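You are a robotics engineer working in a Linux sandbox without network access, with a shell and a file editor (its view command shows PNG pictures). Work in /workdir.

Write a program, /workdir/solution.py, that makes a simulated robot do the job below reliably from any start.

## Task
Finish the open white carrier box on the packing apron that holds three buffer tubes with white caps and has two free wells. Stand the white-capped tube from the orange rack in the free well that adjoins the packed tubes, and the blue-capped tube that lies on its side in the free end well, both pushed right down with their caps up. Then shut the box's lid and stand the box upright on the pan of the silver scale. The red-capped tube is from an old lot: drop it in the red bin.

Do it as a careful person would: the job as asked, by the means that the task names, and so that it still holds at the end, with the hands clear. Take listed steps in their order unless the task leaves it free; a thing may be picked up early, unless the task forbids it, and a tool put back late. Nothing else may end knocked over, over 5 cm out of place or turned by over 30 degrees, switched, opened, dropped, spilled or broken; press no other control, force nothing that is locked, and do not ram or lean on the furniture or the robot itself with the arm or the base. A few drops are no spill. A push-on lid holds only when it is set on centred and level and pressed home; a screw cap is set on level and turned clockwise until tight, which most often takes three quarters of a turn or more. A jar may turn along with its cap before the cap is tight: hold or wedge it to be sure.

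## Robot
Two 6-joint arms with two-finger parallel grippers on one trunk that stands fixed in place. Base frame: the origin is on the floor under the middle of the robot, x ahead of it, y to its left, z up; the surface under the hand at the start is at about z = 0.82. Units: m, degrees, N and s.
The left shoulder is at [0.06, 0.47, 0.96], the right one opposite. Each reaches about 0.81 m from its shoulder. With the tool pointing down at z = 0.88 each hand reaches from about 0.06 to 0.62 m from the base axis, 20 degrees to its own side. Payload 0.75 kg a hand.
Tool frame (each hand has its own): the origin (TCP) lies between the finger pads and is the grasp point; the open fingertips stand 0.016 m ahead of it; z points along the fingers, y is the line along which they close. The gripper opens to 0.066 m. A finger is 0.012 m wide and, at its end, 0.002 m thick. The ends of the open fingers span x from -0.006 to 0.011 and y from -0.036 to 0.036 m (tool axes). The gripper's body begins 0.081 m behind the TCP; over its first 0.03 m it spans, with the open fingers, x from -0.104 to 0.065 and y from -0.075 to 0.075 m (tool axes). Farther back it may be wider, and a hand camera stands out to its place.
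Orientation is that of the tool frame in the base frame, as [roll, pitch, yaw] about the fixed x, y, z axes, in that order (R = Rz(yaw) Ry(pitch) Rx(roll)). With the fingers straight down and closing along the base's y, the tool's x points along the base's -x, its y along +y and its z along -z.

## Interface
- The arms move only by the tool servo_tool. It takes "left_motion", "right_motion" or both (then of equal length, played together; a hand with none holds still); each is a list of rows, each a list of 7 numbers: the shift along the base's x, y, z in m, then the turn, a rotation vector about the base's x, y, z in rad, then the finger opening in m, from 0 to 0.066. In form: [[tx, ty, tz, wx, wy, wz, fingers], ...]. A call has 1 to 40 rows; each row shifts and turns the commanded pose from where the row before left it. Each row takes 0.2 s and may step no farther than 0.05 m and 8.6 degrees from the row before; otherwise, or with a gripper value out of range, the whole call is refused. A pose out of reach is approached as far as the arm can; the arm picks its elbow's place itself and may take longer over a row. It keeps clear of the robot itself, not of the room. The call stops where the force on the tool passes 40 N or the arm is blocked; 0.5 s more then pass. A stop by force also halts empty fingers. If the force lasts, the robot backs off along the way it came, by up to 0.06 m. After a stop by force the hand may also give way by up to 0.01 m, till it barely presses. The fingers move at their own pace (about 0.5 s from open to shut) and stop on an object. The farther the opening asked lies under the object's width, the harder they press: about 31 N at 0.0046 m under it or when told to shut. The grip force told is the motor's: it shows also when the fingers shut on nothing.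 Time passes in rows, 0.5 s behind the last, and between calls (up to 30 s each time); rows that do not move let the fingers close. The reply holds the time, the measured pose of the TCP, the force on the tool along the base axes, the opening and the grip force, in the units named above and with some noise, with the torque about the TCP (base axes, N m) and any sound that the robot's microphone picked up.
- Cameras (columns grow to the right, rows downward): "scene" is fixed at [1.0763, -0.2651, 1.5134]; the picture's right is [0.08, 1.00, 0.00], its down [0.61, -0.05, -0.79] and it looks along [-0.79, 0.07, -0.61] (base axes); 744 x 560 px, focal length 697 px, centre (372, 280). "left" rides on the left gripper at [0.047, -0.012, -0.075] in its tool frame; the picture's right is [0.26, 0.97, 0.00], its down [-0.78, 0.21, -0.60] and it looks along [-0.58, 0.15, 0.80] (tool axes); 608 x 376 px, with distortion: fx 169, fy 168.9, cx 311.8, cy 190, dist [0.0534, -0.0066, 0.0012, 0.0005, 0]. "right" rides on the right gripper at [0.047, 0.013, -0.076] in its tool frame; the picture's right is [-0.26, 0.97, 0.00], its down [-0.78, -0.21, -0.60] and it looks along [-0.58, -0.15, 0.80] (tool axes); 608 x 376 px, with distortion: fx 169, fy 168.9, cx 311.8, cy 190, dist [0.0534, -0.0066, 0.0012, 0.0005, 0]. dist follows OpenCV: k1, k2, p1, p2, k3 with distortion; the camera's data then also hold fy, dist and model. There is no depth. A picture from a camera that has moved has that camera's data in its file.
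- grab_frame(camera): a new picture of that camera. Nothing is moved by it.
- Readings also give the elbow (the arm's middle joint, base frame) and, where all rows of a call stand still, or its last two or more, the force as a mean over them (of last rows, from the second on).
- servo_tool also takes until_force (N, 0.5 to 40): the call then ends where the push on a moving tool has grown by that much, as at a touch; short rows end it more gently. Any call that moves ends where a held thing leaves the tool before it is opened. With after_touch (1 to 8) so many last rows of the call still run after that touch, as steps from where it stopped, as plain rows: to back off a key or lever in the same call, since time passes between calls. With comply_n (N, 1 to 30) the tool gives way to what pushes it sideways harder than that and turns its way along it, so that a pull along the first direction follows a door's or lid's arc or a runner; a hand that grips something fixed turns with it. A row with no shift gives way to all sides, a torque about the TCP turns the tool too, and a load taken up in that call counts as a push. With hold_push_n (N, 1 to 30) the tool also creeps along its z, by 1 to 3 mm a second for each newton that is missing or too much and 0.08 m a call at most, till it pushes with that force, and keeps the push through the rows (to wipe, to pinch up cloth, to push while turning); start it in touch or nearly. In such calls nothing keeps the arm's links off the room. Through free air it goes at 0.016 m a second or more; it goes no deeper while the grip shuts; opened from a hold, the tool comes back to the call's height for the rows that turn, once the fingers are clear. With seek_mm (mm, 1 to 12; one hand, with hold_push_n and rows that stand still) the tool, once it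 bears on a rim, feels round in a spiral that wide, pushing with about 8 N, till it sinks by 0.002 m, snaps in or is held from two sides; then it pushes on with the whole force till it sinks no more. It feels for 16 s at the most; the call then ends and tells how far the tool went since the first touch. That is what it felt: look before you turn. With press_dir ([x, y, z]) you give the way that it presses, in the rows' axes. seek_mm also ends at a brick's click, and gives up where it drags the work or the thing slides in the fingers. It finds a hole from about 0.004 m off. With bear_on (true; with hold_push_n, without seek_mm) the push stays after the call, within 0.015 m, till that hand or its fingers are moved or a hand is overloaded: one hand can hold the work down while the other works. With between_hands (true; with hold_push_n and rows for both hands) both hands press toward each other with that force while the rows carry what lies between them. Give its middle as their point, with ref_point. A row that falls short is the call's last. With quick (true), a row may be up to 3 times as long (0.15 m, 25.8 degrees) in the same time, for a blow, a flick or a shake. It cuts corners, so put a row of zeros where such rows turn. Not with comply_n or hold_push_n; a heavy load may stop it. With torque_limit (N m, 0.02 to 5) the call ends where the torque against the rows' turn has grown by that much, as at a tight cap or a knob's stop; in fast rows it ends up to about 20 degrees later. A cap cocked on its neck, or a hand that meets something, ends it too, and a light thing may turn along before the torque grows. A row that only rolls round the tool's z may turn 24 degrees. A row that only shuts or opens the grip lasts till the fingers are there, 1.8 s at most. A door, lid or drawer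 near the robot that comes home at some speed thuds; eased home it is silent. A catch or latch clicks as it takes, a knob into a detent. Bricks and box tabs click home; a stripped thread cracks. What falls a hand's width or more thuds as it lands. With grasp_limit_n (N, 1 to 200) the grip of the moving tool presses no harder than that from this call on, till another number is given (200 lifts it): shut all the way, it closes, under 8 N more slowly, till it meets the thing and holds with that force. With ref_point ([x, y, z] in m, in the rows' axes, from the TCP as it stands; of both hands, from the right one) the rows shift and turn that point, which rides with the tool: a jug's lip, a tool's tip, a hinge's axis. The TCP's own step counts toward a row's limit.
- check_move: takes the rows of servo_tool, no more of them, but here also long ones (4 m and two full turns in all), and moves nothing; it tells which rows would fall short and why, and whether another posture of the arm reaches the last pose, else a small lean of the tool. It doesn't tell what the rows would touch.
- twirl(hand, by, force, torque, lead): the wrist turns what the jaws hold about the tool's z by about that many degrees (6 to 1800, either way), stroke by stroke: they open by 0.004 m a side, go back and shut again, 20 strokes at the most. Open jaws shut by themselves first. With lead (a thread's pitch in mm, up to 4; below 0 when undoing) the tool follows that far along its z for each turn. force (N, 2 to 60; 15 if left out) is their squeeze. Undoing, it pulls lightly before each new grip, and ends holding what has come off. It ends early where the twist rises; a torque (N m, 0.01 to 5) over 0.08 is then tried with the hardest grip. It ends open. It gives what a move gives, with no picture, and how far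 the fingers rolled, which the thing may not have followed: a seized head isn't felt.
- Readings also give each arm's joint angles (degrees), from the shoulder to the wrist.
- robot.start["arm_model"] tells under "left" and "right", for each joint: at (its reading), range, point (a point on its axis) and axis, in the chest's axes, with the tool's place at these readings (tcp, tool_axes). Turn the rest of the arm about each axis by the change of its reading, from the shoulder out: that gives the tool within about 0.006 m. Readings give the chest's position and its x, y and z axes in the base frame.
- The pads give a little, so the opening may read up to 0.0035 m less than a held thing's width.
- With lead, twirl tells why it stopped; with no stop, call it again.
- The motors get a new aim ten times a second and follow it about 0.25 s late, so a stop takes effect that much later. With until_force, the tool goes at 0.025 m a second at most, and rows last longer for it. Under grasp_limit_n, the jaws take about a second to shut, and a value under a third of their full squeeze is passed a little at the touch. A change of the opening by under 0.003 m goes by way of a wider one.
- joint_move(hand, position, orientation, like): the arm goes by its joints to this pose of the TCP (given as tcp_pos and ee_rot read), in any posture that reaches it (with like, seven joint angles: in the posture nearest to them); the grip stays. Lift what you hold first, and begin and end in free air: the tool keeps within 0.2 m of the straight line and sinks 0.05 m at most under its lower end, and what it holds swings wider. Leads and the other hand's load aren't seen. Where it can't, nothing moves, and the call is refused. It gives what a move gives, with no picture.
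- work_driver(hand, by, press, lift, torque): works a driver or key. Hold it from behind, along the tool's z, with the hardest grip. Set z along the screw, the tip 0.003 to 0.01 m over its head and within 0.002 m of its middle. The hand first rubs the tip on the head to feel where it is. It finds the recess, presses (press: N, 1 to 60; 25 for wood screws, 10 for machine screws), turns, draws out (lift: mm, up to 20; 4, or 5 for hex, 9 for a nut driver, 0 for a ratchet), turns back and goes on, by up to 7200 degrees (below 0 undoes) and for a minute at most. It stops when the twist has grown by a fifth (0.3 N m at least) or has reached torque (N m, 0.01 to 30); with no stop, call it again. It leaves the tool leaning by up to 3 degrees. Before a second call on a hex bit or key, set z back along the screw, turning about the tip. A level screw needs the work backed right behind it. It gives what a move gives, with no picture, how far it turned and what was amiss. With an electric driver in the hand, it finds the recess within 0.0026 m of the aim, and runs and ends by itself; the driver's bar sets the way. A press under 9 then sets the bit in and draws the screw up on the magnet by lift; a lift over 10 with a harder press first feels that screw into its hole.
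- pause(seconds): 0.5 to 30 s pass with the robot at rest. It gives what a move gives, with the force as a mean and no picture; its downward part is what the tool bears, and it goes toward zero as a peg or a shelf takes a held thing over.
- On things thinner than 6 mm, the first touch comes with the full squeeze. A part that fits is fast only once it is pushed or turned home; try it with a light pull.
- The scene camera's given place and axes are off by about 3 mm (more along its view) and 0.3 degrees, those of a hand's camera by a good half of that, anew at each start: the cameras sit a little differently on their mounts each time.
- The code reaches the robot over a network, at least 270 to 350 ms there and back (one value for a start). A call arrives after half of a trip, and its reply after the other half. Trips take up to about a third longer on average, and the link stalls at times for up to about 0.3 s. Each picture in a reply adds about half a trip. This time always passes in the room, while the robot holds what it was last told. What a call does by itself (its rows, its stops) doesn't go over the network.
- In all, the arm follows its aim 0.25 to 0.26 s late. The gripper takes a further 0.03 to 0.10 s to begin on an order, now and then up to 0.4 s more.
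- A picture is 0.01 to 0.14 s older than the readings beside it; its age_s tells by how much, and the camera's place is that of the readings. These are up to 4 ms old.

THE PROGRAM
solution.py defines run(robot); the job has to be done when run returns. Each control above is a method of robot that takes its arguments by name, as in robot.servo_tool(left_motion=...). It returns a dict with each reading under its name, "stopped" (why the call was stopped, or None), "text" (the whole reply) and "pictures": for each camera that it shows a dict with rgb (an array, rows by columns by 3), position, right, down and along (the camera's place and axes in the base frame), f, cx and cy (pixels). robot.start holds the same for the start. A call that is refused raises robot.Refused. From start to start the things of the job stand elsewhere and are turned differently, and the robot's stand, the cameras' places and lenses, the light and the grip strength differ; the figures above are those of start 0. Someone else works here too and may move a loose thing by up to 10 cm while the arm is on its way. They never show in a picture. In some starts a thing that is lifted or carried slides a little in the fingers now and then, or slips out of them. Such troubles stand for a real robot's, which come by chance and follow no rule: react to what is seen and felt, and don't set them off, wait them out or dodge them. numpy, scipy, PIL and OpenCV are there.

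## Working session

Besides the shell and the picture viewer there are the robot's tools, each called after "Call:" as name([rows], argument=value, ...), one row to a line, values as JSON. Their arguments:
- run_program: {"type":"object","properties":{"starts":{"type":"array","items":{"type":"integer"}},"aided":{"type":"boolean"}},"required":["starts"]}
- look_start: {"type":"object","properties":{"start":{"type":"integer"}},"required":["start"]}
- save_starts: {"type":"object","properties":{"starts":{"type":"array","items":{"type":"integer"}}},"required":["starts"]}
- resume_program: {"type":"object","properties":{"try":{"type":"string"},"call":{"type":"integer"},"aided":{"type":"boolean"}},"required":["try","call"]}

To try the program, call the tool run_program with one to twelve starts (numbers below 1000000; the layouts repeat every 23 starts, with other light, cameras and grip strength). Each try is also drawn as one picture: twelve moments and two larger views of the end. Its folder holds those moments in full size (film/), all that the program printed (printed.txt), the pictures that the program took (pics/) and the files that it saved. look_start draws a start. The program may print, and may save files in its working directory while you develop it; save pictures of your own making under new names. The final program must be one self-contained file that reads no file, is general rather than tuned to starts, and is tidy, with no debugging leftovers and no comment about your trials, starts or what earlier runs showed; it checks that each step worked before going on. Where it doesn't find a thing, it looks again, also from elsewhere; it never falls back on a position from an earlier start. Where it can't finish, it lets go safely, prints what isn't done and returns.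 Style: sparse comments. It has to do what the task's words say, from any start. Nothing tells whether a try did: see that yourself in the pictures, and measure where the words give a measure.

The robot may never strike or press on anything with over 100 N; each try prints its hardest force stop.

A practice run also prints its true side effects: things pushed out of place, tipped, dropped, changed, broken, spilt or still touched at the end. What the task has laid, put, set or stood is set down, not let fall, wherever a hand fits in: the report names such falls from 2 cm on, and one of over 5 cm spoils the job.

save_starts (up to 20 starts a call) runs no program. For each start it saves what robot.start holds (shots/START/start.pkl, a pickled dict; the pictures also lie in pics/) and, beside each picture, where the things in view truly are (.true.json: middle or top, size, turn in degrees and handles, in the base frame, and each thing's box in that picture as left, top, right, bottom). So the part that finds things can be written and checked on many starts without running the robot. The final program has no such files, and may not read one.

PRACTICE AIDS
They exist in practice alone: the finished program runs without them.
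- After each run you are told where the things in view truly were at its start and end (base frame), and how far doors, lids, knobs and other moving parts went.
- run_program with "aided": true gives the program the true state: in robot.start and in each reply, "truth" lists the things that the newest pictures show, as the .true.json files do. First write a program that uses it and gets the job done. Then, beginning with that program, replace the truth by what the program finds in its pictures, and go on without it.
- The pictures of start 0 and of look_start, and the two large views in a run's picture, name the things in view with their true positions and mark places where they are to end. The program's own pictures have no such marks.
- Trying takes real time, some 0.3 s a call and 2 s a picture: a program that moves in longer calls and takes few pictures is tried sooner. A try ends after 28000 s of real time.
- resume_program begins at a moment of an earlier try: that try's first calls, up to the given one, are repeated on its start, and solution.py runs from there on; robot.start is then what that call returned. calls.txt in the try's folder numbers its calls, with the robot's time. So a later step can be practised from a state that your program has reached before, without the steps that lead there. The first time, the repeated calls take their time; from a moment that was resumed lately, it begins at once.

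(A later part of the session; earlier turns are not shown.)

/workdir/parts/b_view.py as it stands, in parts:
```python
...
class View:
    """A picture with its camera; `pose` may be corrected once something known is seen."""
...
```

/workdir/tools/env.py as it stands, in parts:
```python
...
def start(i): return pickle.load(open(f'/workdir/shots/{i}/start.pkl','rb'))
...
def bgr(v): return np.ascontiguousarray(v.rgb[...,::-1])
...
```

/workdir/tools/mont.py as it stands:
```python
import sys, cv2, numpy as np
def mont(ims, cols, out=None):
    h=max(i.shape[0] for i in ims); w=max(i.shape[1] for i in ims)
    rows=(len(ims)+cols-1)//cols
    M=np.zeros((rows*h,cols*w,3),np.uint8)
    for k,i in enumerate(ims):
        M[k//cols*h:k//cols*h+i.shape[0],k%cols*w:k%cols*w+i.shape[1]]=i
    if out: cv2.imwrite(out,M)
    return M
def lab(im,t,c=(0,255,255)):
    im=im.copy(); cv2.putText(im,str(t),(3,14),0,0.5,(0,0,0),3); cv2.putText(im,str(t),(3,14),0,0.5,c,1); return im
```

```bash
cd /workdir && cat parts/e_rig.py parts/g_job.py
```

```text
# ---------------------------------------------------------------- the robot among the things

SIDES = ("left", "right")
PARKED = np.radians([-5, -25, 108, 0, 85, 0])
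BLOCKS = {"box": [((-BOX_X, -BOX_Y, 0), (BOX_X, BOX_Y, BOX_TOP)), ((0.016, -BOX_Y, 0.056), (0.023, BOX_Y, 0.072)),
                  ((0.0125, -BOX_Y, 0.072), (0.02, BOX_Y, 0.076))],
          "spare box": [((-0.035, -0.06, -0.006), (0.035, 0.06, 0.02)), ((-BOX_X, -BOX_Y, 0), (0.023, BOX_Y, 0.076))],
          "rack": [((-RACK_X, -RACK_Y, 0), (RACK_X, RACK_Y, RACK_TOP))],
          "scale": [((-x, -y, 0), (x, y, SCALE_TOP)) for x, y in ((SCALE_X, 0.058), (0.072, 0.065), (0.065, SCALE_Y))],
          "bin": [((-0.052, -0.072, 0), (0.052, 0.072, 0.07))]}
BLOCKS.update({tube: [((-CAP_R, -CAP_R, TIP[2]), (CAP_R, CAP_R, CAP / 2))] for tube in ("white", "blue", "red")})


def finger_points(width):
    corners = [finger_corners(width, side) for side in (-1, 1)]
    return np.vstack([c[a] + (c[b] - c[a]) * share for c in corners for share in np.linspace(0, 1, 5)
                      for a, b in (([0, 1, 8, 9], [7, 2, 15, 10]), ([7, 2, 15, 10], [6, 3, 14, 11]))])


class Rig:
    def __init__(self, robot):
        self.robot, self.state, self.world = robot, robot.start, World()
        self.arms = {side: Arm(self, side) for side in SIDES}
        self.world.put("scene camera", View(robot.start["pictures"]["scene"]).pose, spread([0.003, 0.003, 0.005], 0.3))

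    def other(self, arm):
        return self.arms[SIDES[arm.side == "left"]]

    def look(self, source, picture=None):
        view = View(picture or self.robot.grab_frame(camera=source)["pictures"][source])
        if source in self.arms:
            self.world.loosen(source, np.full(6, 0.015))
        view.camera = source + " camera"
        view.pose, view.unmasked = self.world.pose(view.camera), view.free.copy()
        for arm in self.arms.values():
            parts = [finger_corners(arm.width, side) for side in (-1, 1)]
            if arm.side != source:
                parts += HAND_PARTS
            for part in parts:
                points = arm.tool @ part
                points = points[(view.pose.inv @ points)[:, 2] > 0.01]
                if len(points) > 2:
                    hide(view, points, 2)
        return view

    def match(self, view, name, shape, loose=0.0, noise=(0.25 * MM, 0.4)):
        """Fits a thing's shape in a view, as far as the world and a further covariance let it move."""
        view.pose = self.world.pose(view.camera)
        prior, H = self.world.pose(name), self.world.between(name, view.camera)[1]
        cov = H @ self.world.cov @ H.T + spread(*noise) + loose
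        rows = in_picture(view, prior, shape(prior.inv @ view.pose.p))[0][::5]
        J = pixel_jacobian(view, prior, rows[:, :3]).reshape(-1, 6)
        play = np.sqrt((J @ cov * J).sum() / max(len(rows), 1))
        found = search(shape, [view], prior, cov, int(np.clip(150 * play ** 2, 400, 20000)), 2 + int(min(play, 8) / 2))
        found.loose, found.revision = loose, (H, cov, found.pose.minus(prior), found.cov)
        return found

    def observe(self, view, name, shape, least=0.42, wider=(), **options):
        """Lets the world learn from a view of a thing, which may have moved by one of the wider covariances."""
        found = self.match(view, name, shape, **options)
        for loose in wider:
            if found.merit < least + 0.2:
                moved = self.match(view, name, shape, loose, **options)
                found = moved if moved.merit > found.merit + 0.025 else found
        TRACE(self, view, name, shape, found, least)
        if found.merit > least:
            self.world.blur(name, found.loose)
            self.world.revise(*found.revision)
        return found.merit > least

    def calibrate(self, arm, view):
        view.free, masked = view.unmasked, view.free
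        self.observe(view, arm.side, finger_shape(arm.width), 0.55, noise=(0.4 * MM, 0.05))
        view.free, view._slopes = masked, {}

    def body(self, arm, q):
        """Points on the hand and the arm behind the fingers, with their radii."""
        joints = arm.chain.links(q)[2]
        limbs = np.vstack([np.linspace(joints[1], joints[2], 6), np.linspace(joints[2], joints[4], 9)])
        return np.vstack([arm.tool_at(q) @ HAND_BODY, limbs]), np.r_[np.zeros(len(HAND_BODY)), np.full(15, 0.045)]

    def surroundings(self, arm, skip=(), others=()):
        """A function that gives the distance of points from the bench, the things and the other arm's postures."""
        blocks = [(self.world.pose(name).inv, *np.array(block)) for name in BLOCKS for block in BLOCKS[name]
                  if name in self.world.value and name not in skip and self.world.parent[name] != arm.side]
        other, trees = self.other(arm), []
        for q in others:
            points, radii = self.body(other, q)
            tree = cKDTree(np.vstack([points, other.tool_at(q) @ self.tips(other)]))
            trees.append((tree, np.pad(radii, (0, tree.n - len(radii)))))

        def distance(points, bench=BENCH):
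            gaps = [points[:, 2] - bench, np.hypot(*points[:, :2].T) - 0.05]
            for tree, radii in trees:
                apart, nearest = tree.query(points)
                gaps.append(apart - radii[nearest] - 0.012)
            for inverse, low, high in blocks:
                d = np.abs(inverse @ points - (low + high) / 2) - (high - low) / 2
                gaps.append(np.linalg.norm(np.maximum(d, 0), axis=1) + np.minimum(d.max(1), 0))
            return np.min(gaps, 0)

        return distance

    def tips(self, arm, width=None):
        """Points on the fingers and on what they hold, in the tool's frame."""
        held = [self.world.value[name] @ block_points(*BLOCKS[name][0]) for name in BLOCKS
                if self.world.parent.get(name) == arm.side]
        return np.vstack([finger_points(arm.width if width is None else width), *held])

    def room(self, arm, q, distance, tips, bench=BENCH):
        """Clearance of the hand's body and of its tips."""
        points, radii = self.body(arm, q)
        return (distance(points) - radii).min(), distance(arm.tool_at(q) @ tips, bench).min()

    def cost(self, arm, goal, distance, tips, gap):
        """How awkward a pose is, with the fingers wanted a gap away from everything but the bench."""
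        q = arm.joints(goal)
        if q is None:
            return np.inf
        body, tip = self.room(arm, q, distance, tips, 0.0)
        return arm.chain.strain(q) + np.exp((0.012 - body) / 0.008) + np.exp((gap - tip) / 0.002)

    def park(self, arm):
        if np.abs(arm.q - PARKED).max() > 0.1:
            self.travel(arm, PARKED)

    def travel(self, arm, goal, opening=None):
        """Goes to joint angles by the lowest way that keeps clear of everything."""
        distance, tips = self.surroundings(arm, others=[self.other(arm).q]), self.tips(arm, opening)
        ends = [min(self.room(arm, q, distance, tips)) for q in (arm.q, goal)]
        best = (-np.inf, None)
        for lifts in ((0, 0), (0.04, 0.04), (0.09, 0.09), (0.15, 0.15), (0.22, 0.22)):
            stops = [arm.q, self.raised(arm, arm.q, lifts[0]), self.raised(arm, goal, lifts[1]), goal]
            path = [q for a, b in zip(stops, stops[1:]) if np.abs(a - b).max() > 1e-4 for q in arm.sweep(a, b)] or [goal]
            places = np.array([arm.chain.forward(q).p for q in [arm.q] + path])
            gone = np.cumsum(np.linalg.norm(np.diff(places, axis=0), axis=1))
            wanted = np.minimum(np.minimum(ends[0] + 0.25 * gone, ends[1] + 0.25 * (gone[-1] - gone)) - 0.004, 0.04)
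            spare = min(min(self.room(arm, q, distance, tips)) - w for q, w in zip(path, wanted))
            best = max(best, (spare, path), key=lambda pair: pair[0])
            if spare > 0:
                break
        if best[0] < -0.03:
            raise Failed(f"no clear way for the {arm.side} arm")
        if not arm.follow(best[1], opening):
            raise Failed(f"the {arm.side} arm was stopped: {self.state['stopped']}")

    @staticmethod
    def raised(arm, q, height):
        """The hand straight above where it is at q, or else lifted from the shoulder."""
        above = arm.joints(arm.tool_at(q).shifted(height * Z), q)
        if above is None or arm.chain.strain(above) > 0.3 + arm.chain.strain(q):
            above = q + np.eye(6)[1] * height / arm.chain.jacobian(q)[2, 1]
        return above


# ---------------------------------------------------------------- the job

GRIP = np.array([3.3, 0, 11]) * MM
CAPS = {"white": None, "blue": BLUE, "red": RED}
WELLS = {"white": -PITCH * Y, "blue": -2 * PITCH * Y}


def standing(shift, yaw):
    """Covariance of a thing that stands on the bench."""
    return spread([shift, shift, 0.2 * MM], [0.15, 0.15, yaw])


def cheapest(options, what, most=12):
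    cost, *choice = min(options, key=lambda option: option[0], default=(np.inf,))
    PLAN(what, cost, choice)
    if not cost < most:
        raise Failed(f"no way to {what}")
    return choice


def holding(R, place, point=GRIP):
    """The tool's pose with these axes that has a point of the tool at a place."""
    return Pose(place - R @ point, R)


class Job:
    def __init__(self, rig):
        self.rig, self.world, self.arms = rig, rig.world, list(rig.arms.values())
        self.packed, self.lid = 3, 120.0

    def shape(self, name):
        if name in CAPS:
            return self.tube_outline(name)
        return {"box": box_shape(self.packed, self.lid), "spare box": box_shape(0), "rack": rack_shape,
                "scale": scale_shape}[name]

    def tube_outline(self, name):
        box, rack = (self.world.between(other, name)[0] for other in ("box", "rack"))
        plates = [(box @ corner, box.R @ u, box.R @ v) for corner, u, v in box_plates(self.lid)]
        plates.append((rack @ (-RACK_X, -RACK_Y, RACK_TOP), 2 * RACK_X * rack.R[:, 0], 2 * RACK_Y * rack.R[:, 1]))
        sunk = np.abs(rack.inv.p[:2]) < (RACK_X, RACK_Y)

        def shape(eye):
            rows = clear_of_plates(tube_shape(CAPS[name])(eye), eye, plates)
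            return rows[(rack.inv @ rows[:, :3])[:, 2] > RACK_TOP] if sunk.all() else rows

        return shape

    def in_sight(self, view, name, share=0.6):
        pose, view.pose = self.world.pose(name), self.world.pose(view.camera)
        rows = self.shape(name)(pose.inv @ view.pose.p)
        return len(in_picture(view, pose, rows)[0]) > share * len(rows)

    def survey(self, view, names=("rack", "scale", "box", "spare box")):
        for name in names:
            if name in self.world.value and self.in_sight(view, name):
                self.rig.observe(view, name, self.shape(name))
        return view

    # ------------------------------------------------------------ picking a tube up

    def grasps(self, name, leans):
        """Ways to take a tube by its cap: (lean from its axis, the tool's axes)."""
        axis = self.world.pose(name).R[:, 2]
        if axis[2] > 0.7:
            return [(lean, aligning(Z, axis) @ tool_axes(head, lean)) for lean in leans[0] for head in range(-180, 180, 10)]
        return [(lean, tool_axes(heading(-axis), 90 - lean, 180)) for lean in leans[1]]

    def over_well(self, name, held, head, height):
        """The tool's pose that has the held tube's tip at a height over its well, the cap a little off the lid."""
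        box, axis = self.world.pose("box"), unit([-0.05, 0, 1])
        R = tool_axes(head, angle(held.R[:, 2], -Z))
        return box @ holding(aligning(R @ held.R[:, 2], axis) @ R, WELLS[name] + height * Z, held @ TIP)

    def ways_in(self, arm, name, held):
        distance, tips = self.rig.surroundings(arm, [name]), finger_points(0.016)
        return [(self.rig.cost(arm, self.over_well(name, held, head, 0.031), distance, tips, 0.0) + (head / 70) ** 2, head)
                for head in range(-60, 61, 10)]

    def plan_pick(self, name):
        cap, options = self.world.pose(name).p, []
        for arm in self.arms:
            distance, tips, inserts = self.rig.surroundings(arm, [name]), finger_points(0.024), {}
            for lean, R in self.grasps(name, ((35, 45, 55), (62, 66, 70))):
                cost = self.rig.cost(arm, holding(R, cap), distance, tips, 0.002)
                if cost < np.inf:
                    if lean not in inserts:
                        inserts[lean] = min(self.ways_in(arm, name, Pose(GRIP, tool_axes(0, lean).T)))[0]
                    options.append((cost + inserts[lean], arm, R))
        return cheapest(options, f"take the {name} tube")

    def pick(self, name):
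        arm, R = self.plan_pick(name)
        self.rig.park(self.rig.other(arm))
        lying = self.world.pose(name).R[2, 2] < 0.7
        back = unit(Z - R[:, 2])
        for way in (0.06, 0.025, 0.009):
            cap = self.world.pose(name)
            if lying:
                R = about(Z, heading(-cap.R[:, 2]) - heading(R[:, 0])) @ R
            goal = holding(R, cap.p + way * back)
            if way > 0.05:
                self.rig.travel(arm, arm.joints(goal), 0.045)
            else:
                arm.move(goal, 0.01, opening=0.028)
            view = self.survey(self.rig.look(arm.side))
            self.rig.observe(view, name, self.shape(name), 0.3)
            note('cap in tool', fmt(self.world.between(name, arm.side)[0].p), self.world.pose(name) @ (-0.019 * Z))
        arm.settle(holding(R, self.world.pose(name).p - lying * 0.7 * MM * Z), 1.1 * MM, point=GRIP)
        note('width', arm.grip(0), arm.value('grip_force'), fmt(self.world.between(name, arm.side)[0].p))
        held = self.world.between(name, arm.side)[0]
        axes = tool_axes(0, angle(held.R[:, 2], -Z)).T
        self.world.put(name, Pose(held.p * (1, 0, 1), axes), spread([0.001, 0.3 * MM, 0.001], [1, 2.5, 0.01]), arm.side)
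        arm.move(arm.tool.shifted(0.04 * Z), 0.007)
        self.rig.observe(self.survey(self.rig.look(arm.side)), name, self.shape(name), 0.3, [SLIP])
        note('held', fmt(self.world.value[name].p), angle(self.world.value[name].R[:, 2], -Z))
        return arm

    # ------------------------------------------------------------ standing it in its well

    def post_watcher(self, arm, postures, target, across):
        """Puts the hand's camera where it sees the target from the side of the other hand's heading."""
        camera, tips, options = self.world.value[arm.camera], finger_points(OPEN), []
        distance = self.rig.surroundings(arm, others=postures)
        for swing in (-120, -100, -80, -60, 60, 80, 100, 120):
            for dip in (25, 37, 50):
                sight = about(Z, across + swing) @ about(Y, dip) @ X
                if sight @ self.world.pose("box").R[:, 0] < -0.15:
                    continue
                for roll in (180, 135, -135, 90, -90, 0):
                    R = tool_axes(across + swing, 98 - dip, roll)
                    R = aligning(R @ unit([-0.16, -10 * camera.p[1], 1]), sight) @ R
                    for far in (0.125, 0.16, 0.2):
                        goal = holding(R, target - far * sight, camera.p)
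                        cost = ((abs(swing) - 90) / 50) ** 2 + ((dip - 45) / 25) ** 2 + 10 * (far - 0.125)
                        options.append((cost + self.rig.cost(arm, goal, distance, tips, 0.015), goal, swing, dip, roll, far))
        goal = cheapest(options, "watch the box")[0]
        self.rig.travel(arm, arm.joints(goal), OPEN)

    def track(self, arm, name):
        """Looks at the box and the held tube with both hands' cameras; gives the tip's place over its well."""
        self.world.blur("box", standing(0.3 * MM, 0.3))
        self.world.blur(name, SLIP / 100)
        views = [self.rig.look(hand.side) for hand in (arm, self.rig.other(arm))]
        for view in views:
            self.rig.observe(view, "box", self.shape("box"), wider=[standing(0.003, 3)])
        for view in views:
            self.rig.observe(view, name, self.shape(name), 0.4, [SLIP])
        tube = self.world.between(name, "box")[0]
        note('tip', fmt(tube @ TIP - WELLS[name]), np.degrees(tube.R[:2, 2]).round(1), 'F', arm.value('ft_force'), TRUTH(self.rig, '', self.world.pose(name) @ (-0.019 * Z)), TRUTH(self.rig, 'carrier', self.world.pose('box').p), TRUTH(self.rig, 'box lid', self.world.pose('box').p))
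        return tube @ TIP - WELLS[name]

    def insert(self, arm, name):
        head, = cheapest(self.ways_in(arm, name, self.world.value[name]), f"put the {name} tube in")

        def at(height):
            return self.over_well(name, self.world.value[name], head, height)

        box = self.world.pose("box")
        postures = [arm.q] + [arm.joints(at(height)) for height in (0.024, 0.07)]
        self.post_watcher(self.rig.other(arm), postures, box @ (WELLS[name] + 0.052 * Z), box.yaw + head)
        self.survey(self.rig.look(self.rig.other(arm).side))
        self.rig.travel(arm, postures[-1])
        self.track(arm, name)
        for attempt in range(6):
            arm.move(at(0.05), 0.008)
            self.track(arm, name)
            arm.move(at(0.04), 0.005)
            for _ in range(3):
                arm.settle(at(WELL_MOUTH + 0.003), np.array([0.4, 0.4, 1.2]) * MM, 5, self.world.value[name] @ TIP)
                if np.abs(self.track(arm, name)[:2]).max() < 0.55 * MM:
                    break
            arm.move(at(WELL_MOUTH - 0.004), 0.003)
            if self.track(arm, name)[2] < WELL_MOUTH - 0.0015:
                break
        arm.move(at(0.021), 0.003)
        self.track(arm, name)
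        arm.grip(0.0165)
        self.world.put(name, Pose(WELLS[name] + WELL_FLOOR * Z - TIP), spread(0.4 * MM, 1), "box")
        self.packed += 1
        arm.move(arm.tool.shifted(0.03 * Z - 0.025 * about(Z, box.yaw + head) @ X), 0.008)
        for hand in self.arms:
            self.rig.observe(self.rig.look(hand.side), "box", self.shape("box"), wider=[standing(0.003, 3)])
        note(TRUTH(self.rig, '', self.world.pose(name) @ (-0.019 * Z)), TRUTH(self.rig, 'carrier', self.world.pose('box').p), TRUTH(self.rig, 'box lid', self.world.pose('box').p))


SLIP = spread([0.002, 0.3 * MM, 0.002], [1.5, 6, 0.01])
```

```bash
cd /workdir && cat tools/tracing.py exp2.py exp3.py t3.py tools/env.py tools/tr.py tools/rec.py tools/tab.py
```

```text
# development only: appended to the program
import sys; sys.path.insert(0,'/workdir/tools')
from rec import Rec,note
from mont import lab
import os
_n=[0]
def fmt(d): return '[%s]'%' '.join('%.1f'%x for x in np.asarray(d)*np.r_[[1e3]*3,[57.3]*3][:len(d)])
def TRACE(rig,view,name,shape,found,least):
    k=getattr(rig.robot,'n',0); _n[0]+=1
    note('  see',k,view.camera[:-7],name,'%.2f/%.2f'%(found.score,found.merit),'n%d'%found.seen,fmt(found.revision[2]),'wide' if np.ndim(found.loose) else '','' if found.merit>least else 'REJECT')
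    import pickle
    with open('seen.pkl','ab') as f: pickle.dump((k,view.camera,name,found.merit,(view.pose.p,view.pose.R),(found.pose.p,found.pose.R),np.packbits(view.free)),f)
    rows,at,_,_=in_picture(view,found.pose,shape(found.pose.inv@view.pose.p))
    if not len(at): return
    c=(at.min(0)+at.max(0))/2; half=(at.max(0)-at.min(0)).max()/2+14; size=360; s=size/(2*half)
    M=np.array([[s,0,size/2-s*c[0]],[0,s,size/2-s*c[1]]])
    im=cv2.warpAffine(np.ascontiguousarray(view.rgb[...,::-1]),M,(size,size),flags=cv2.INTER_CUBIC)
    for u in at: cv2.circle(im,tuple(np.round((M@[*u,1])*16).astype(int)),16,(0,160,0) if found.merit>least else (0,0,255),-1,cv2.LINE_AA,4)
    os.makedirs('tr',exist_ok=True)
    cv2.imwrite('tr/%03d_%03d_%s_%s.jpg'%(k,_n[0],view.camera[0],name.replace(' ','')),lab(im,'%d %s %s %.2f'%(k,view.camera[0],name,found.merit)))
def tlist(T): return T['things'] if isinstance(T,dict) else T
def MISS(arm,miss): note('    miss',arm.side[0],fmt(miss),arm.rig.state['stopped'] or '')
def TRUTH(rig,name,near=None):
    T=[t for t in tlist(getattr(rig.robot,'truth',None) or []) if t['name'].startswith(name)]
    if near is not None and T: T=[min(T,key=lambda t:norm(np.array(t.get('centre',t.get('top')))-near))]
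    return [(t.get('centre',t.get('top')),t.get('tilt',t.get('now')),t.get('yaw')) for t in T]
def PLAN(what,cost,choice): note('PLAN',what,'%.2f'%cost,[getattr(c,'side',None) or (np.round(c,2).tolist() if np.ndim(c)==0 and not isinstance(c,Pose) else ('h%.0f l%.0f'%(heading(c[:,2]),angle(c[:,2],-Z)) if np.ndim(c)==2 else '')) for c in choice])
def from_truth(job,T):
    W=job.world; T=tlist(T); by=[t.get('centre',t.get('top')) for t in T if t['name'].startswith('check scale') and 'button' not in t['name'] and 'tare' not in t['name']][0][1]+.26
    W.put('box',flat(.4,by,BENCH,0),standing(.01,5)); W.put('spare box',flat(.55,by-.08,BENCH+.006,0),standing(.01,5))
    W.put('rack',flat(.6453,by-.2448,BENCH,86),standing(.01,5)); W.put('scale',flat(.35,by-.26,BENCH,0),standing(.01,5))
    b=[t for t in T if t['name']=='reject bin'][0]; W.put('bin',flat(*b['centre'][:2],BENCH,b['yaw']),standing(.003,3))
    W.put('white',Pose(np.array((.052,.013,.003))-TIP),spread([.0007,.0007,.0003],[1,1,.1]),'rack')
    W.put('blue',Pose((.433,by-.172,BENCH+.0065),tool_axes(-90,92)),spread([.0003,.003,.003],[4,.3,.01]))
import pickle as _pk
def checkpoint(job,tag):
    rig=job.rig; k=rig.robot.n+vars(rig.robot).get('first',0)
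    enc=lambda v:(v.p,v.R) if isinstance(v,Pose) else v
    _pk.dump(({k_:enc(v) for k_,v in rig.world.value.items()},rig.world.parent,rig.world.cov,[(a.play.state,a.play.cov,a.command.p,a.command.R,a.opening) for a in job.arms],k,
        {n:v for n,v in vars(job).items() if isinstance(v,(int,float,str,bool))},{n:v for n,v in rig.state.items() if n!='pictures'}),open('cp_%s.pkl'%tag,'wb'))
    note('CHECKPOINT',tag,'call',k)
def restore(robot,run,name):
    first=_pk.load(open('/workdir/shots/%s/start.pkl'%run.split('start')[1],'rb'))
    robot=Rec(robot); now=robot.start; robot.start=first
    rig=Rig(robot); job=Job(rig); d=_pk.load(open(f'/workdir/runs/{run}/{name}.pkl','rb'))
    rig.state=now if 'left_tcp_pos' in now else d[6]
    for a in job.arms: a.sense()
    W=rig.world; W.value={k:(Pose(*v) if isinstance(v,tuple) else v) for k,v in d[0].items()}; W.parent,W.cov=d[1],d[2]
    for a,s in zip(job.arms,d[3]): a.play.state,a.play.cov,a.command,a.opening=s[0],s[1],Pose(s[2],s[3]),s[4]
    if len(d)>5: vars(job).update(d[5])
    robot.first=d[4]
    return robot,rig,job
def STATE(job):
    b=job.world.pose('box').p
    return TRUTH(job.rig,'carrier',b)+TRUTH(job.rig,'box lid',b)

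def run(robot):
    robot=Rec(robot); rig=Rig(robot); job=Job(rig); from_truth(job,robot.start['truth'])
    job.survey(rig.look('scene',robot.start['pictures']['scene']))
    for a in job.arms:
        v=rig.look(a.side,robot.start['pictures'][a.side]); rig.calibrate(a,v); job.survey(v)
    for name in ('white','blue'):
        job.insert(job.pick(name),name)
    import pickle; pickle.dump(({k:((v.p,v.R) if isinstance(v,Pose) else v) for k,v in rig.world.value.items()},rig.world.parent,rig.world.cov,[(a.play.state,a.play.cov,a.command.p,a.command.R,a.opening) for a in job.arms],robot.n),open('world.pkl','wb'))

def run(robot):
    robot=Rec(robot); rig=Rig(robot); job=Job(rig); from_truth(job,robot.start['truth']); W=rig.world
    job.survey(rig.look('scene',robot.start['pictures']['scene']))
    for a in job.arms:
        v=rig.look(a.side,robot.start['pictures'][a.side]); rig.calibrate(a,v); job.survey(v)
    END=np.array([3.3,0,16])*MM
    def at(R,x,z,tilt,w):
        """x,z: the front fingertip"""
        T=about(Y,-tilt)
        return W.pose('box')@holding(T@R,np.array([x,0,z])*MM+T@X*w*MM/2,END)
    KEYS=[(-20,40,0,60),(-12,46,0,25),(-12,46,32,25),(-19,49,32,25),(-24,43,32,25),(-25,34,32,25)]
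    opts=[]
    for arm in job.arms:
        dist=rig.surroundings(arm,['box'])
        for head in (90,-90):
            for lean in (0,12,-12):
                R=tool_axes(head,lean)
                opts.append((sum(rig.cost(arm,at(R,*k),dist,finger_points(k[3]*MM),0.003) for k in (KEYS[0],KEYS[-1]))+(lean/40)**2,arm,R))
    arm,R=cheapest(opts,'lid')
    rig.park(rig.other(arm))
    def see():
        v=rig.look(arm.side); rig.observe(v,'box',job.shape('box'),wider=[standing(.003,3)])
    rig.travel(arm,arm.joints(at(R,-23,120,0,66)),0.066); job.survey(rig.look(arm.side))
    arm.move(at(R,-23,85,0,66)); see()
    arm.move(at(R,*KEYS[0]),0.008,opening=0.06); see()
    for a,b,n in zip(KEYS,KEYS[1:],(5,4,2,2,3)):
        for p in np.linspace(a,b,n+1)[1:]:
            arm.move(at(R,*p),0.002,opening=p[3]*MM); rig.robot.grab_frame(camera=arm.side)
            note('want',p.round(1),'miss',fmt(arm.tool@END-at(R,*p)@END),STATE(job),rig.state.get('heard'),arm.width)
    arm.move(at(R,-25,55,32,25),0.005)
    arm.move(at(R,-25,75,0,50),0.01,opening=0.05); job.lid=0; see()
    arm.move(at(R,-20,28,0,40),0.008,opening=0.04); see()
    note('grip',arm.grip(0,grasp_limit_n=20),arm.value('grip_force'),STATE(job))
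    note('grip',arm.grip(0),arm.value('grip_force'),STATE(job))
    W.attach('box',arm.side,spread([.0005,.0005,.0005],[1,1,1]))
    arm.move(arm.tool.shifted(.03*Z),.005); see(); note('lifted',STATE(job),fmt(W.value['box'].p))
    def over(h): return W.pose('scale')@Pose(PAN+h*Z)@W.value['box'].inv
    arm.move(over(.015),.02); v=rig.look(arm.side); job.survey(v); note('over',STATE(job),W.pose('box').p)
    for h in (.004,0,-.003):
        arm.move(over(h),.002); rig.robot.grab_frame(camera=arm.side); note('down',STATE(job),W.pose('box').p,arm.value('ft_force'))
    arm.grip(.04); W.attach('box','scale',standing(.001,1))
    arm.move(arm.tool.shifted(.06*Z),.01); see(); note('end',STATE(job),W.pose('box').p)
    rig.park(arm); rig.look('scene')
exec(open('tools/env.py').read())
from tab import things
cv2.setNumThreads(1)
def allowed(p): return (p[:,0]>.2)&(p[:,0]<.76)&(np.abs(p[:,1])<.65)
LY=Pose((0,0,BENCH+.0065),tool_axes(0,92)); UP=flat(0,0,BENCH,0)
def go(i,cam,names):
    s=start(i); T=things(i); v=View(s['pictures'][cam])
    by=[t['top'] for t in T if t['name']=='check scale pan'][0][1]+.26
    b=[t for t in T if t['name']=='reject bin'][0]
    out='%2d %s'%(i,cam[0])
    for name,shape,rest,spot,cue,true in (('box',box_shape(3),UP,(0,0,.049),(GREY,25,.25),flat(.4,by,0,0)),('rack',rack_shape,UP,(0,0,.022),(ORANGE,151,.5),flat(.6453,by-.2448,0,86)),('scale',scale_shape,UP,(-.058,-.045,.02),(GREY,31,-.3),flat(.35,by-.26,0,0)),
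        ('bin',bin_shape,UP,(0,0,.035),(RED,201,.4),flat(*b['centre'][:2],0,b['yaw'])),('blue',tube_shape(BLUE),LY,(0,0,0),(BLUE,25,.14),Pose((.433,by-.172,0),tool_axes(-90,92))),('red',tube_shape(RED),Pose((0,0,.83),LY.R),(0,0,0),(RED,25,.2),Pose((.549,by-.415,0),tool_axes(-11,92)))):
        if name not in names: continue
        t=time.time(); px=v.spots(*cue); px=px[allowed(v.onto(px,(rest@spot)[2]))] if len(px) else px
        F=hunt(v,shape,rest,np.array(spot),px); t=time.time()-t
        ax=2 if name in('blue','red') else 0
        ok=[norm((f.pose.p-true.p)[:2])<(.018 if cam=='scene' else .05) and (angle(f.pose.R[:,ax],true.R[:,ax])<20 or name in('rack','bin') and angle(f.pose.R[:,ax],true.R[:,ax])>160) for f in F]
        wrong=[f for f,o in zip(F,ok) if not o and not(name=='box' and norm(f.pose.p[:2]-(.55,by-.08))<.025)]
        r=ok.index(True) if any(ok) else -1
        out+='| %s %d %.2f/%.2f %.0fs'%(name,r,F[r].merit if r>=0 else 0,wrong[0].merit if wrong else 0,t)
    print(out,flush=True)
for i in map(int,sys.argv[3:]): go(i,sys.argv[1],sys.argv[2].split(','))
import sys,glob,pickle,json,time; sys.path.insert(0,'/workdir/tools')
from rec import load
from mont import mont,lab
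for _f in sorted(glob.glob('/workdir/parts/*.py')): exec(compile(open(_f).read(),_f,'exec'))
def start(i): return pickle.load(open(f'/workdir/shots/{i}/start.pkl','rb'))
def readpose(s,h): return Pose(s[h+'_tcp_pos'],Rotation.from_euler('xyz',s[h+'_ee_rot'],degrees=True).as_matrix())
def frames(run):
    L=load(run); st=L[0][2]; out=[]
    for k,(n,kw,r) in enumerate(L):
        if 'left_tcp_pos' in r: st=r
        if n=='grab_frame': out.append((k,kw['camera'],r['pictures'][kw['camera']],st,r.get('truth')))
    return out
def bgr(v): return np.ascontiguousarray(v.rgb[...,::-1])
def overlay(v,items,k=4,pad=25,size=None):
    """items: (shape,pose,colour)"""
    pts=[(in_picture(v,p,s(p.inv@v.pose.p))[1],c) for s,p,c in items]
    allp=np.vstack([p for p,c in pts]+[np.zeros((0,2))])
    if not len(allp): allp=np.array([[300,180.]])
    c=(allp.min(0)+allp.max(0))/2; half=(allp.max(0)-allp.min(0)).max()/2+pad
    size=size or 480; k=size/(2*half)
    M=np.array([[k,0,size/2-k*c[0]],[0,k,size/2-k*c[1]]])
    im=cv2.warpAffine(bgr(v),M,(size,size),flags=cv2.INTER_CUBIC)
    for p,col in pts:
        for u in p: cv2.circle(im,tuple(np.round((M@[*u,1])*16).astype(int)),20,col,-1,cv2.LINE_AA,4)
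    return im
def tlist(T): return T['things'] if isinstance(T,dict) else T
def truebox(T):
    t=[t for t in tlist(T) if t['name']=='carrier box' and abs(t['foot_top_z'][0]-.826)>.002 and t['centre'][0]<.52][0]
    return flat(*t['centre'][:2],t['foot_top_z'][0],t['yaw']+90)
def rect(v,P,z,w,h,k=3000,grid=True):
    xs=(np.arange(int(w*k))+.5)/k-w/2; ys=(np.arange(int(h*k))+.5)/k-h/2
    g=np.stack(np.meshgrid(xs,-ys),-1); g=np.dstack([g,np.full(g.shape[:2],z)])
    px=v.project(P@g).astype(np.float32)
    im=cv2.remap(bgr(v),px,None,cv2.INTER_CUBIC)
    if grid:
      for i in range(-10,11):
        for j in range(-10,11):
            cv2.circle(im,(int((w/2+i*.01)*k),int((h/2+j*.01)*k)),1 if i and j else 2,(255,0,0),-1)
    return im
def moved(shape,P):
    def f(eye):
        r=shape(P.inv@eye).copy(); r[:,:3]=P@r[:,:3]; r[:,3:6]=r[:,3:6]@P.R.T; r[:,6:9]=r[:,6:9]@P.R.T; return r
    return f
def world_shape(by):
    S=[moved(box_shape(),flat(.4,by,.82,0)),moved(box_shape(0),flat(.55,by-.08,.826,0)),moved(rack_shape,flat(.6453,by-.2448,.82,86)),moved(scale_shape,flat(.35,by-.26,.82,0))]
    return lambda eye: np.vstack([s(eye) for s in S])
def carried(cov,source,target):
    A=carrier(source,target); return A@cov@A.T
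import sys,glob,cv2
sys.path.insert(0,'/workdir/tools')
from mont import mont
run,pat=sys.argv[1],sys.argv[2]; lo,hi=(int(sys.argv[3]),int(sys.argv[4])) if len(sys.argv)>4 else (0,9999); size=int(sys.argv[5]) if len(sys.argv)>5 else 300
import re
fs=[f for f in sorted(glob.glob(f'/workdir/runs/{run}*/tr/*.jpg')) if re.search(pat,f.split('/')[-1]) and lo<=int(f.split('/')[-1][:3])<=hi]
cols=1800//size
if len(fs)>cols*4: fs=[fs[round(i*(len(fs)-1)/(cols*4-1))] for i in range(cols*4)]
mont([cv2.resize(cv2.imread(f),(size,size),interpolation=cv2.INTER_AREA) for f in fs],min(cols,len(fs)),'/workdir/v/a.png')
import pickle, numpy as np
np.set_printoptions(suppress=True,linewidth=170,precision=4)
class Rec:
    def __init__(s,robot):
        s._r=robot; s.start=robot.start; s.Refused=robot.Refused; s.truth=robot.start.get('truth')
        s.f=open('log.pkl','wb'); s.put(('start',{},robot.start)); s.n=0
    def put(s,x): pickle.dump(x,s.f); s.f.flush()
    def __getattr__(s,n):
        def f(**kw):
            r=getattr(s._r,n)(**kw); s.put((n,kw,r)); s.n+=1
            if r.get('truth'): s.truth=r['truth']
            return r
        return f
def load(run):
    f=open(run+'/log.pkl','rb'); out=[]
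    while True:
        try: out.append(pickle.load(f))
        except EOFError: return out
_log=[]
def note(*a):
    if not _log: _log.append(open('notes.txt','w'))
    print(*a,file=_log[0],flush=True)
import json,pickle,sys
import numpy as np
def things(i):
    out=[]
    for c in ('scene','left','right'):
        for t in json.load(open(f'/workdir/shots/{i}/pics/000_{c}.true.json'))['things']:
            t.pop('box',None)
            if t not in out: out.append(t)
    return out
if __name__=='__main__':
  names=set()
  for i in range(0,40):
    T=things(i); s=pickle.load(open(f'shots/{i}/start.pkl','rb'))
    names|={t['name'] for t in T}
    def g(n,f=lambda t:True):
        r=[t for t in T if t['name'].startswith(n) and f(t)]
        return (r[0].get('centre',r[0].get('top')),r[0].get('yaw')) if r else None
    b=g('carrier box',lambda t:t['foot_top_z'][0]<0.823)
    print(i,'box',b,'blue',g('loose'),'red',g('red-c'),'wh',g('packed',lambda t:t['centre'][0]>b[0][0]+.1),'bin',g('reject'),'pan',g('check scale pan'))
    print('     L',s['left_tcp_pos'],'R',s['right_tcp_pos'],'cam',s['pictures']['scene']['position'],s['pictures']['scene']['f'],s['pictures']['left']['f'],s['pictures']['right']['f'], s['arm_model']['left']['point'][1],s['chest position'])
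  print(names)
```

```bash
cd /workdir && cat build.sh; cat parts/a_geom.py parts/b_view.py; cat shots/0/pics/000_scene.true.json | head -c 5000
```

```text
#!/bin/bash
cd /workdir; cat parts/*.py tools/tracing.py "$1" > solution.py; python -c "import ast;ast.parse(open('solution.py').read())"
"""Packs two tubes into a carrier box, shuts it, stands it on the scale and bins the old tube."""
import cv2
import numpy as np
from scipy.spatial import cKDTree
from scipy.spatial.transform import Rotation

MM = 0.001
X, Y, Z = np.eye(3)


class Failed(Exception):
    """A step could not be done."""


# ---------------------------------------------------------------- geometry

def unit(v):
    v = np.asarray(v, float)
    return v / np.maximum(np.linalg.norm(v, axis=-1, keepdims=True), 1e-12)


def norm(v):
    return float(np.linalg.norm(v))


def turn(w):
    return cv2.Rodrigues(np.asarray(w, float))[0]


def about(axis, degrees):
    return turn(unit(axis) * np.radians(degrees))


def rotvec(R):
    return Rotation.from_matrix(R).as_rotvec()


def angle(a, b):
    return float(np.degrees(np.arccos(np.clip(unit(a) @ unit(b), -1, 1))))


def heading(v):
    return float(np.degrees(np.arctan2(v[1], v[0])))


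def wrap(degrees):
    return (degrees + 180) % 360 - 180


def aligning(a, b):
    """The shortest rotation that takes direction a to direction b."""
    return about(np.cross(a, b), angle(a, b))


class Pose:
    def __init__(self, p=(0, 0, 0), R=None):
        self.p = np.array(p, float)
        self.R = np.eye(3) if R is None else np.array(R, float)

    def __matmul__(self, other):
        if isinstance(other, Pose):
            return Pose(self.R @ other.p + self.p, self.R @ other.R)
        return np.asarray(other, float) @ self.R.T + self.p

    @property
    def inv(self):
        return Pose(-self.R.T @ self.p, self.R.T)

    @property
    def yaw(self):
        return heading(self.R[:, 0])

    def shifted(self, d):
        return Pose(self.p + d, self.R)

    def nudged(self, d):
        """Shifted by d[:3] and turned by d[3:], both in its own axes."""
        return self @ Pose(d[:3], turn(d[3:]))

    def minus(self, other):
        d = other.inv @ self
        return np.r_[d.p, rotvec(d.R)]

    def toward(self, other, share):
        return self.nudged(other.minus(self) * share)


def flat(x, y, z, yaw):
    return Pose((x, y, z), about(Z, yaw))


def tool_axes(head, lean, roll=0.0):
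    """Fingers leaning from straight down toward a heading; at roll 0 the camera is beneath them."""
    return about(Z, head) @ about(Y, -lean) @ np.diag([-1.0, 1.0, -1.0]) @ about(Z, roll)


# ---------------------------------------------------------------- pictures

GREY, BLUE, RED, ORANGE = range(4)


class View:
    """A picture with its camera; `pose` may be corrected once something known is seen."""

    def __init__(self, picture):
        self.rgb = np.asarray(picture["rgb"])
        self.height, self.width = self.rgb.shape[:2]
        axes = np.array([picture["right"], picture["down"], picture["along"]]).T
        self.pose = Pose(picture["position"], Rotation.from_matrix(axes).as_matrix())
        self.f = np.array([picture["f"], picture.get("fy", picture["f"])])
        self.centre = np.array([picture["cx"], picture["cy"]]) - 0.5
        self.dist = np.array(picture.get("dist", np.zeros(5)), float)
        self.free = np.ones((self.height, self.width), np.uint8)
        image = cv2.GaussianBlur(self.rgb.astype(np.float32), (0, 0), 0.6)
        r, g, b = cv2.split(np.log(image + 25))
        grey = np.log(image.mean(axis=2) + 25)
        self.channels = [grey, 2 * (b - (r + g) / 2), r - g - np.abs(g - b), (r + g) / 2 - b]
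        self._slopes = {}

    def project(self, points, pose=None):
        c = (pose or self.pose).inv @ points
        xy = c[..., :2] / np.maximum(c[..., 2:], 1e-4)
        x, y = xy[..., 0], xy[..., 1]
        r2 = np.minimum(x * x + y * y, 5.5)
        k1, k2, p1, p2, k3 = self.dist
        bent = xy * (1 + r2 * (k1 + r2 * (k2 + r2 * k3)))[..., None]
        x, y = np.clip(x, -2.4, 2.4), np.clip(y, -2.4, 2.4)
        bent += np.stack([2 * p1 * x * y + p2 * (r2 + 2 * x * x), p1 * (r2 + 2 * y * y) + 2 * p2 * x * y], -1)
        return np.clip(bent * self.f + self.centre, -3000, 3000)

    def ray(self, pixels):
        pixels = np.asarray(pixels, float)
        xy = ((pixels - self.centre) / self.f).reshape(-1, 1, 2)
        xy = cv2.undistortPoints(xy, np.eye(3), self.dist).reshape(pixels.shape)
        return unit(np.concatenate([xy, np.ones_like(xy[..., :1])], -1) @ self.pose.R.T)

    def onto(self, pixels, z):
        ray = self.ray(pixels)
        return self.pose.p + ray * (z - self.pose.p[2]) / np.minimum(ray[..., 2:], -1e-3)

    def sees(self, pixels, margin=2):
        u, v = np.round(pixels[..., 0]).astype(int), np.round(pixels[..., 1]).astype(int)
        inside = (u >= margin) & (u < self.width - margin) & (v >= margin) & (v < self.height - margin)
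        return inside & (self.free[np.clip(v, 0, self.height - 1), np.clip(u, 0, self.width - 1)] > 0)

    def spots(self, channel, size, contrast):
        """Every other pixel in patches under a size that stand out in a channel; darker ones if the contrast is negative."""
        image = cv2.GaussianBlur(self.channels[channel], (0, 0), 1) * np.sign(contrast)
        raised = cv2.morphologyEx(image, cv2.MORPH_TOPHAT, np.ones((size, size), np.uint8))
        return 2.0 * np.argwhere(((raised > abs(contrast)) & (self.free > 0))[::2, ::2])[:, ::-1]

    def slopes(self, blur):
        """Each channel's slope, scaled toward unit length where it is strong."""
        if blur not in self._slopes:
            soft = [cv2.GaussianBlur(c, (0, 0), blur) for c in self.channels]
            slope = np.array([np.dstack([cv2.Sobel(c, -1, 1, 0), cv2.Sobel(c, -1, 0, 1)]) / 8 for c in soft])
            size = np.linalg.norm(slope, axis=-1, keepdims=True)
            self._slopes[blur] = slope / (size + 0.02 / blur) * self.free[..., None]
        return self._slopes[blur]


def sample(image, pixels, method=cv2.INTER_LINEAR):
    pixels = np.asarray(pixels, np.float32)
    grid = pixels.reshape(-1, pixels.shape[-2] if pixels.ndim > 1 else 1, 2)
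    out = cv2.remap(image, grid, None, method, borderMode=cv2.BORDER_REPLICATE)
    return out.reshape(pixels.shape[:-1] + image.shape[2:])
{"time_s": 0.0, "things": [{"name": "packed small tube", "centre": [0.636, -0.112, 0.846], "size": [0.013, 0.013, 0.047], "yaw": -90.0, "tilt": 0, "foot_top_z": [0.823, 0.87], "box": [472, 493, 485, 518]}, {"name": "fourth well of the carrier box in dial pocket 3", "top": [0.4, 0.065, 0.822], "size": [0.012, 0.012], "yaw": -90.0}, {"name": "loose small tube", "centre": [0.433, -0.073, 0.826], "size": [0.013, 0.013, 0.047], "yaw": 0.0, "tilt": 88, "foot_top_z": [0.817, 0.834], "box": [455, 381, 491, 393]}, {"name": "last well of the carrier box in dial pocket 3", "top": [0.4, 0.05, 0.822], "size": [0.012, 0.012], "yaw": -90.0}, {"name": "box lid", "centre": [0.417, 0.08, 0.883], "handles": [[0.423, 0.08, 0.89]], "moves": "turns", "axis": [0.0, 1.0, 0.0], "pivot": [0.411, 0.08, 0.871], "now": 120.0, "shut_open": [0.0, 115.0], "box": [556, 331, 620, 346]}, {"name": "carrier box", "centre": [0.4, 0.08, 0.845], "size": [0.08, 0.022, 0.051], "yaw": -90.0, "tilt": 0, "foot_top_z": [0.82, 0.871], "box": [546, 334, 614, 372]}, {"name": "check scale pan", "top": [0.368, -0.18, 0.838], "size": [0.116, 0.075], "yaw": -90.0}, {"name": "red-capped old-lot tube", "centre": [0.53, -0.331, 0.83], "size": [0.013, 0.013, 0.047], "yaw": -101.0, "tilt": 88, "foot_top_z": [0.821, 0.838], "box": [268, 440, 289, 476]}, {"name": "reject bin", "centre": [0.351, -0.458, 0.855], "size": [0.1, 0.14, 0.07], "yaw": 18.0, "tilt": 0, "foot_top_z": [0.82, 0.89], "handles": [[0.371, -0.522, 0.854]], "box": [125, 295, 245, 400]}, {"name": "packed small tube", "centre": [0.4, 0.08, 0.845], "size": [0.013, 0.013, 0.047], "yaw": -16.0, "tilt": 0, "foot_top_z": [0.822, 0.869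]}, {"name": "packed small tube", "centre": [0.4, 0.095, 0.845], "size": [0.013, 0.013, 0.047], "yaw": -53.0, "tilt": 0, "foot_top_z": [0.822, 0.869]}, {"name": "packed small tube", "centre": [0.4, 0.11, 0.845], "size": [0.013, 0.013, 0.047], "yaw": -90.0, "tilt": 0, "foot_top_z": [0.822, 0.869]}, {"name": "check scale tare button", "centre": [0.292, -0.225, 0.839], "handles": [[0.292, -0.225, 0.841]], "moves": "slides", "axis": [0.0, 0.0, -1.0], "now": -0.0, "shut_open": [0.0, 0.002], "box": [347, 314, 359, 323]}, {"name": "check scale", "centre": [0.35, -0.18, 0.829], "size": [0.14, 0.155, 0.018], "yaw": -90.0, "tilt": 0, "foot_top_z": [0.82, 0.838], "box": [336, 307, 443, 388]}, {"name": "box lid", "centre": [0.567, 0.0, 0.889], "handles": [[0.573, 0.0, 0.896]], "moves": "turns", "axis": [0.0, 1.0, 0.0], "pivot": [0.561, 0.0, 0.877], "now": 120.0, "shut_open": [0.0, 115.0], "box": [528, 418, 602, 434]}, {"name": "carrier box", "centre": [0.55, 0.0, 0.851], "size": [0.08, 0.022, 0.051], "yaw": -90.0, "tilt": 0, "foot_top_z": [0.826, 0.877], "box": [519, 415, 595, 448]}]}
```

View /workdir/start0/pics/000_scene.png

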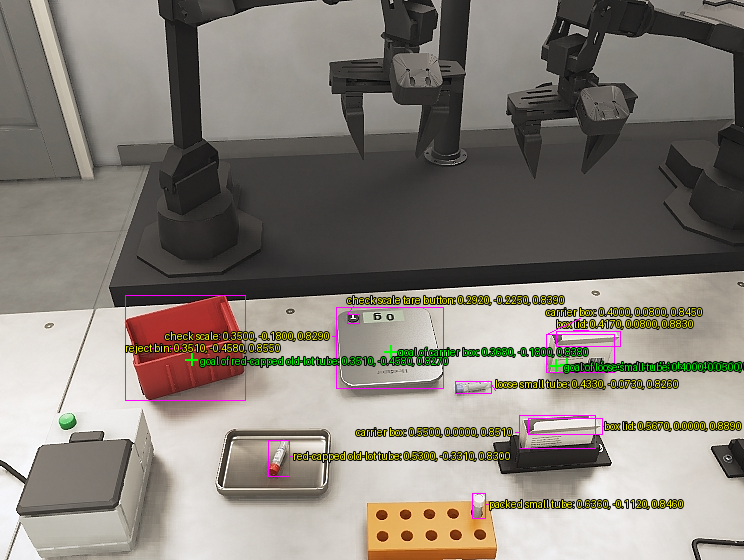

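```bash
cd /workdir && export OMP_NUM_THREADS=1 && (python t3.py left box,rack,scale,blue 0 1 2 3 4 5 6 7 20 > v/l.txt 2>&1 & python t3.py right box,rack,scale,bin,blue,red 0 1 2 3 4 5 6 7 20 > v/r.txt 2>&1; wait; cat v/l.txt v/r.txt)
```

```text
 0 l| box 0 0.54/0.50 11s| rack -1 0.00/0.11 2s| scale 0 0.43/0.31 13s| blue -1 0.00/0.37 2s
 1 l| box -1 0.00/0.54 18s| rack -1 0.00/0.25 3s| scale -1 0.00/0.27 21s| blue -1 0.00/0.36 2s
 2 l| box 0 0.47/0.43 15s| rack -1 0.00/0.23 3s| scale 0 0.39/0.29 16s| blue -1 0.00/0.38 3s
 3 l| box -1 0.00/0.29 9s| rack -1 0.00/0.00 0s| scale 0 0.38/0.21 17s| blue -1 0.00/0.36 2s
 4 l| box 0 0.53/0.43 16s| rack 7 0.09/0.17 3s| scale 0 0.32/0.25 21s| blue -1 0.00/0.33 3s
 5 l| box -1 0.00/0.52 14s| rack -1 0.00/0.06 2s| scale 0 0.40/0.25 18s| blue -1 0.00/0.44 2s
 6 l| box -1 0.00/0.58 13s| rack -1 0.00/0.10 2s| scale -1 0.00/0.30 21s| blue -1 0.00/0.44 3s
 7 l| box -1 0.00/0.36 17s| rack -1 0.00/0.07 2s| scale 0 0.40/0.27 21s| blue -1 0.00/0.40 2s
20 l| box -1 0.00/0.42 9s| rack -1 0.00/0.09 1s| scale -1 0.00/0.24 11s| blue -1 0.00/0.34 2s
 0 r| box 0 0.50/0.41 7s| rack 0 0.42/0.18 3s| scale 0 0.52/0.41 11s| bin 1 0.32/0.38 3s| blue -1 0.00/0.38 2s| red -1 0.00/0.46 2s
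 1 r| box 0 0.64/0.47 11s| rack -1 0.00/0.21 6s| scale -1 0.00/0.42 17s| bin 0 0.51/0.28 4s| blue 0 0.37/0.33 3s| red -1 0.00/0.44 3s
 2 r| box 0 0.44/0.36 9s| rack 0 0.39/0.20 5s| scale 0 0.40/0.28 10s| bin 0 0.55/0.29 3s| blue -1 0.00/0.35 2s| red -1 0.00/0.40 2s
 3 r| box -1 0.00/0.36 13s| rack 0 0.36/0.24 5s| scale -1 0.00/0.40 21s| bin 0 0.48/0.30 5s| blue -1 0.00/0.37 3s| red -1 0.00/0.32 3s
 4 r| box -1 0.00/0.36 13s| rack 0 0.40/0.16 3s| scale -1 0.00/0.35 19s| bin 0 0.28/0.24 3s| blue -1 0.00/0.34 3s| red -1 0.00/0.39 2s
 5 r| box -1 0.00/0.42 18s| rack 0 0.40/0.25 5s| scale -1 0.00/0.35 23s| bin 0 0.53/0.32 4s| blue -1 0.00/0.35 3s| red -1 0.00/0.38 3s
 6 r| box -1 0.00/0.37 18s| rack 0 0.31/0.19 6s| scale -1 0.00/0.34 19s| bin 0 0.52/0.28 6s| blue -1 0.00/0.39 3s| red -1 0.00/0.37 2s
 7 r| box -1 0.00/0.37 14s| rack 0 0.37/0.25 5s| scale -1 0.00/0.41 18s| bin 0 0.64/0.27 5s| blue -1 0.00/0.33 3s| red -1 0.00/0.39 2s
20 r| box -1 0.00/0.47 8s| rack -1 0.00/0.06 3s| scale -1 0.00/0.29 11s| bin -1 0.00/0.11 2s| blue -1 0.00/0.34 2s| red 6 0.41/0.59 2s
```

```bash
cd /workdir && python - <<'E'
exec(open('tools/env.py').read())
ims=[]
for i in (0,2,3,20):
    s=start(i)
    for c in ('left','right'): ims.append(lab(bgr(View(s['pictures'][c])),f'{i} {c}'))
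mont(ims,2,'v/a.png')
E
```

```text
(no output)
```

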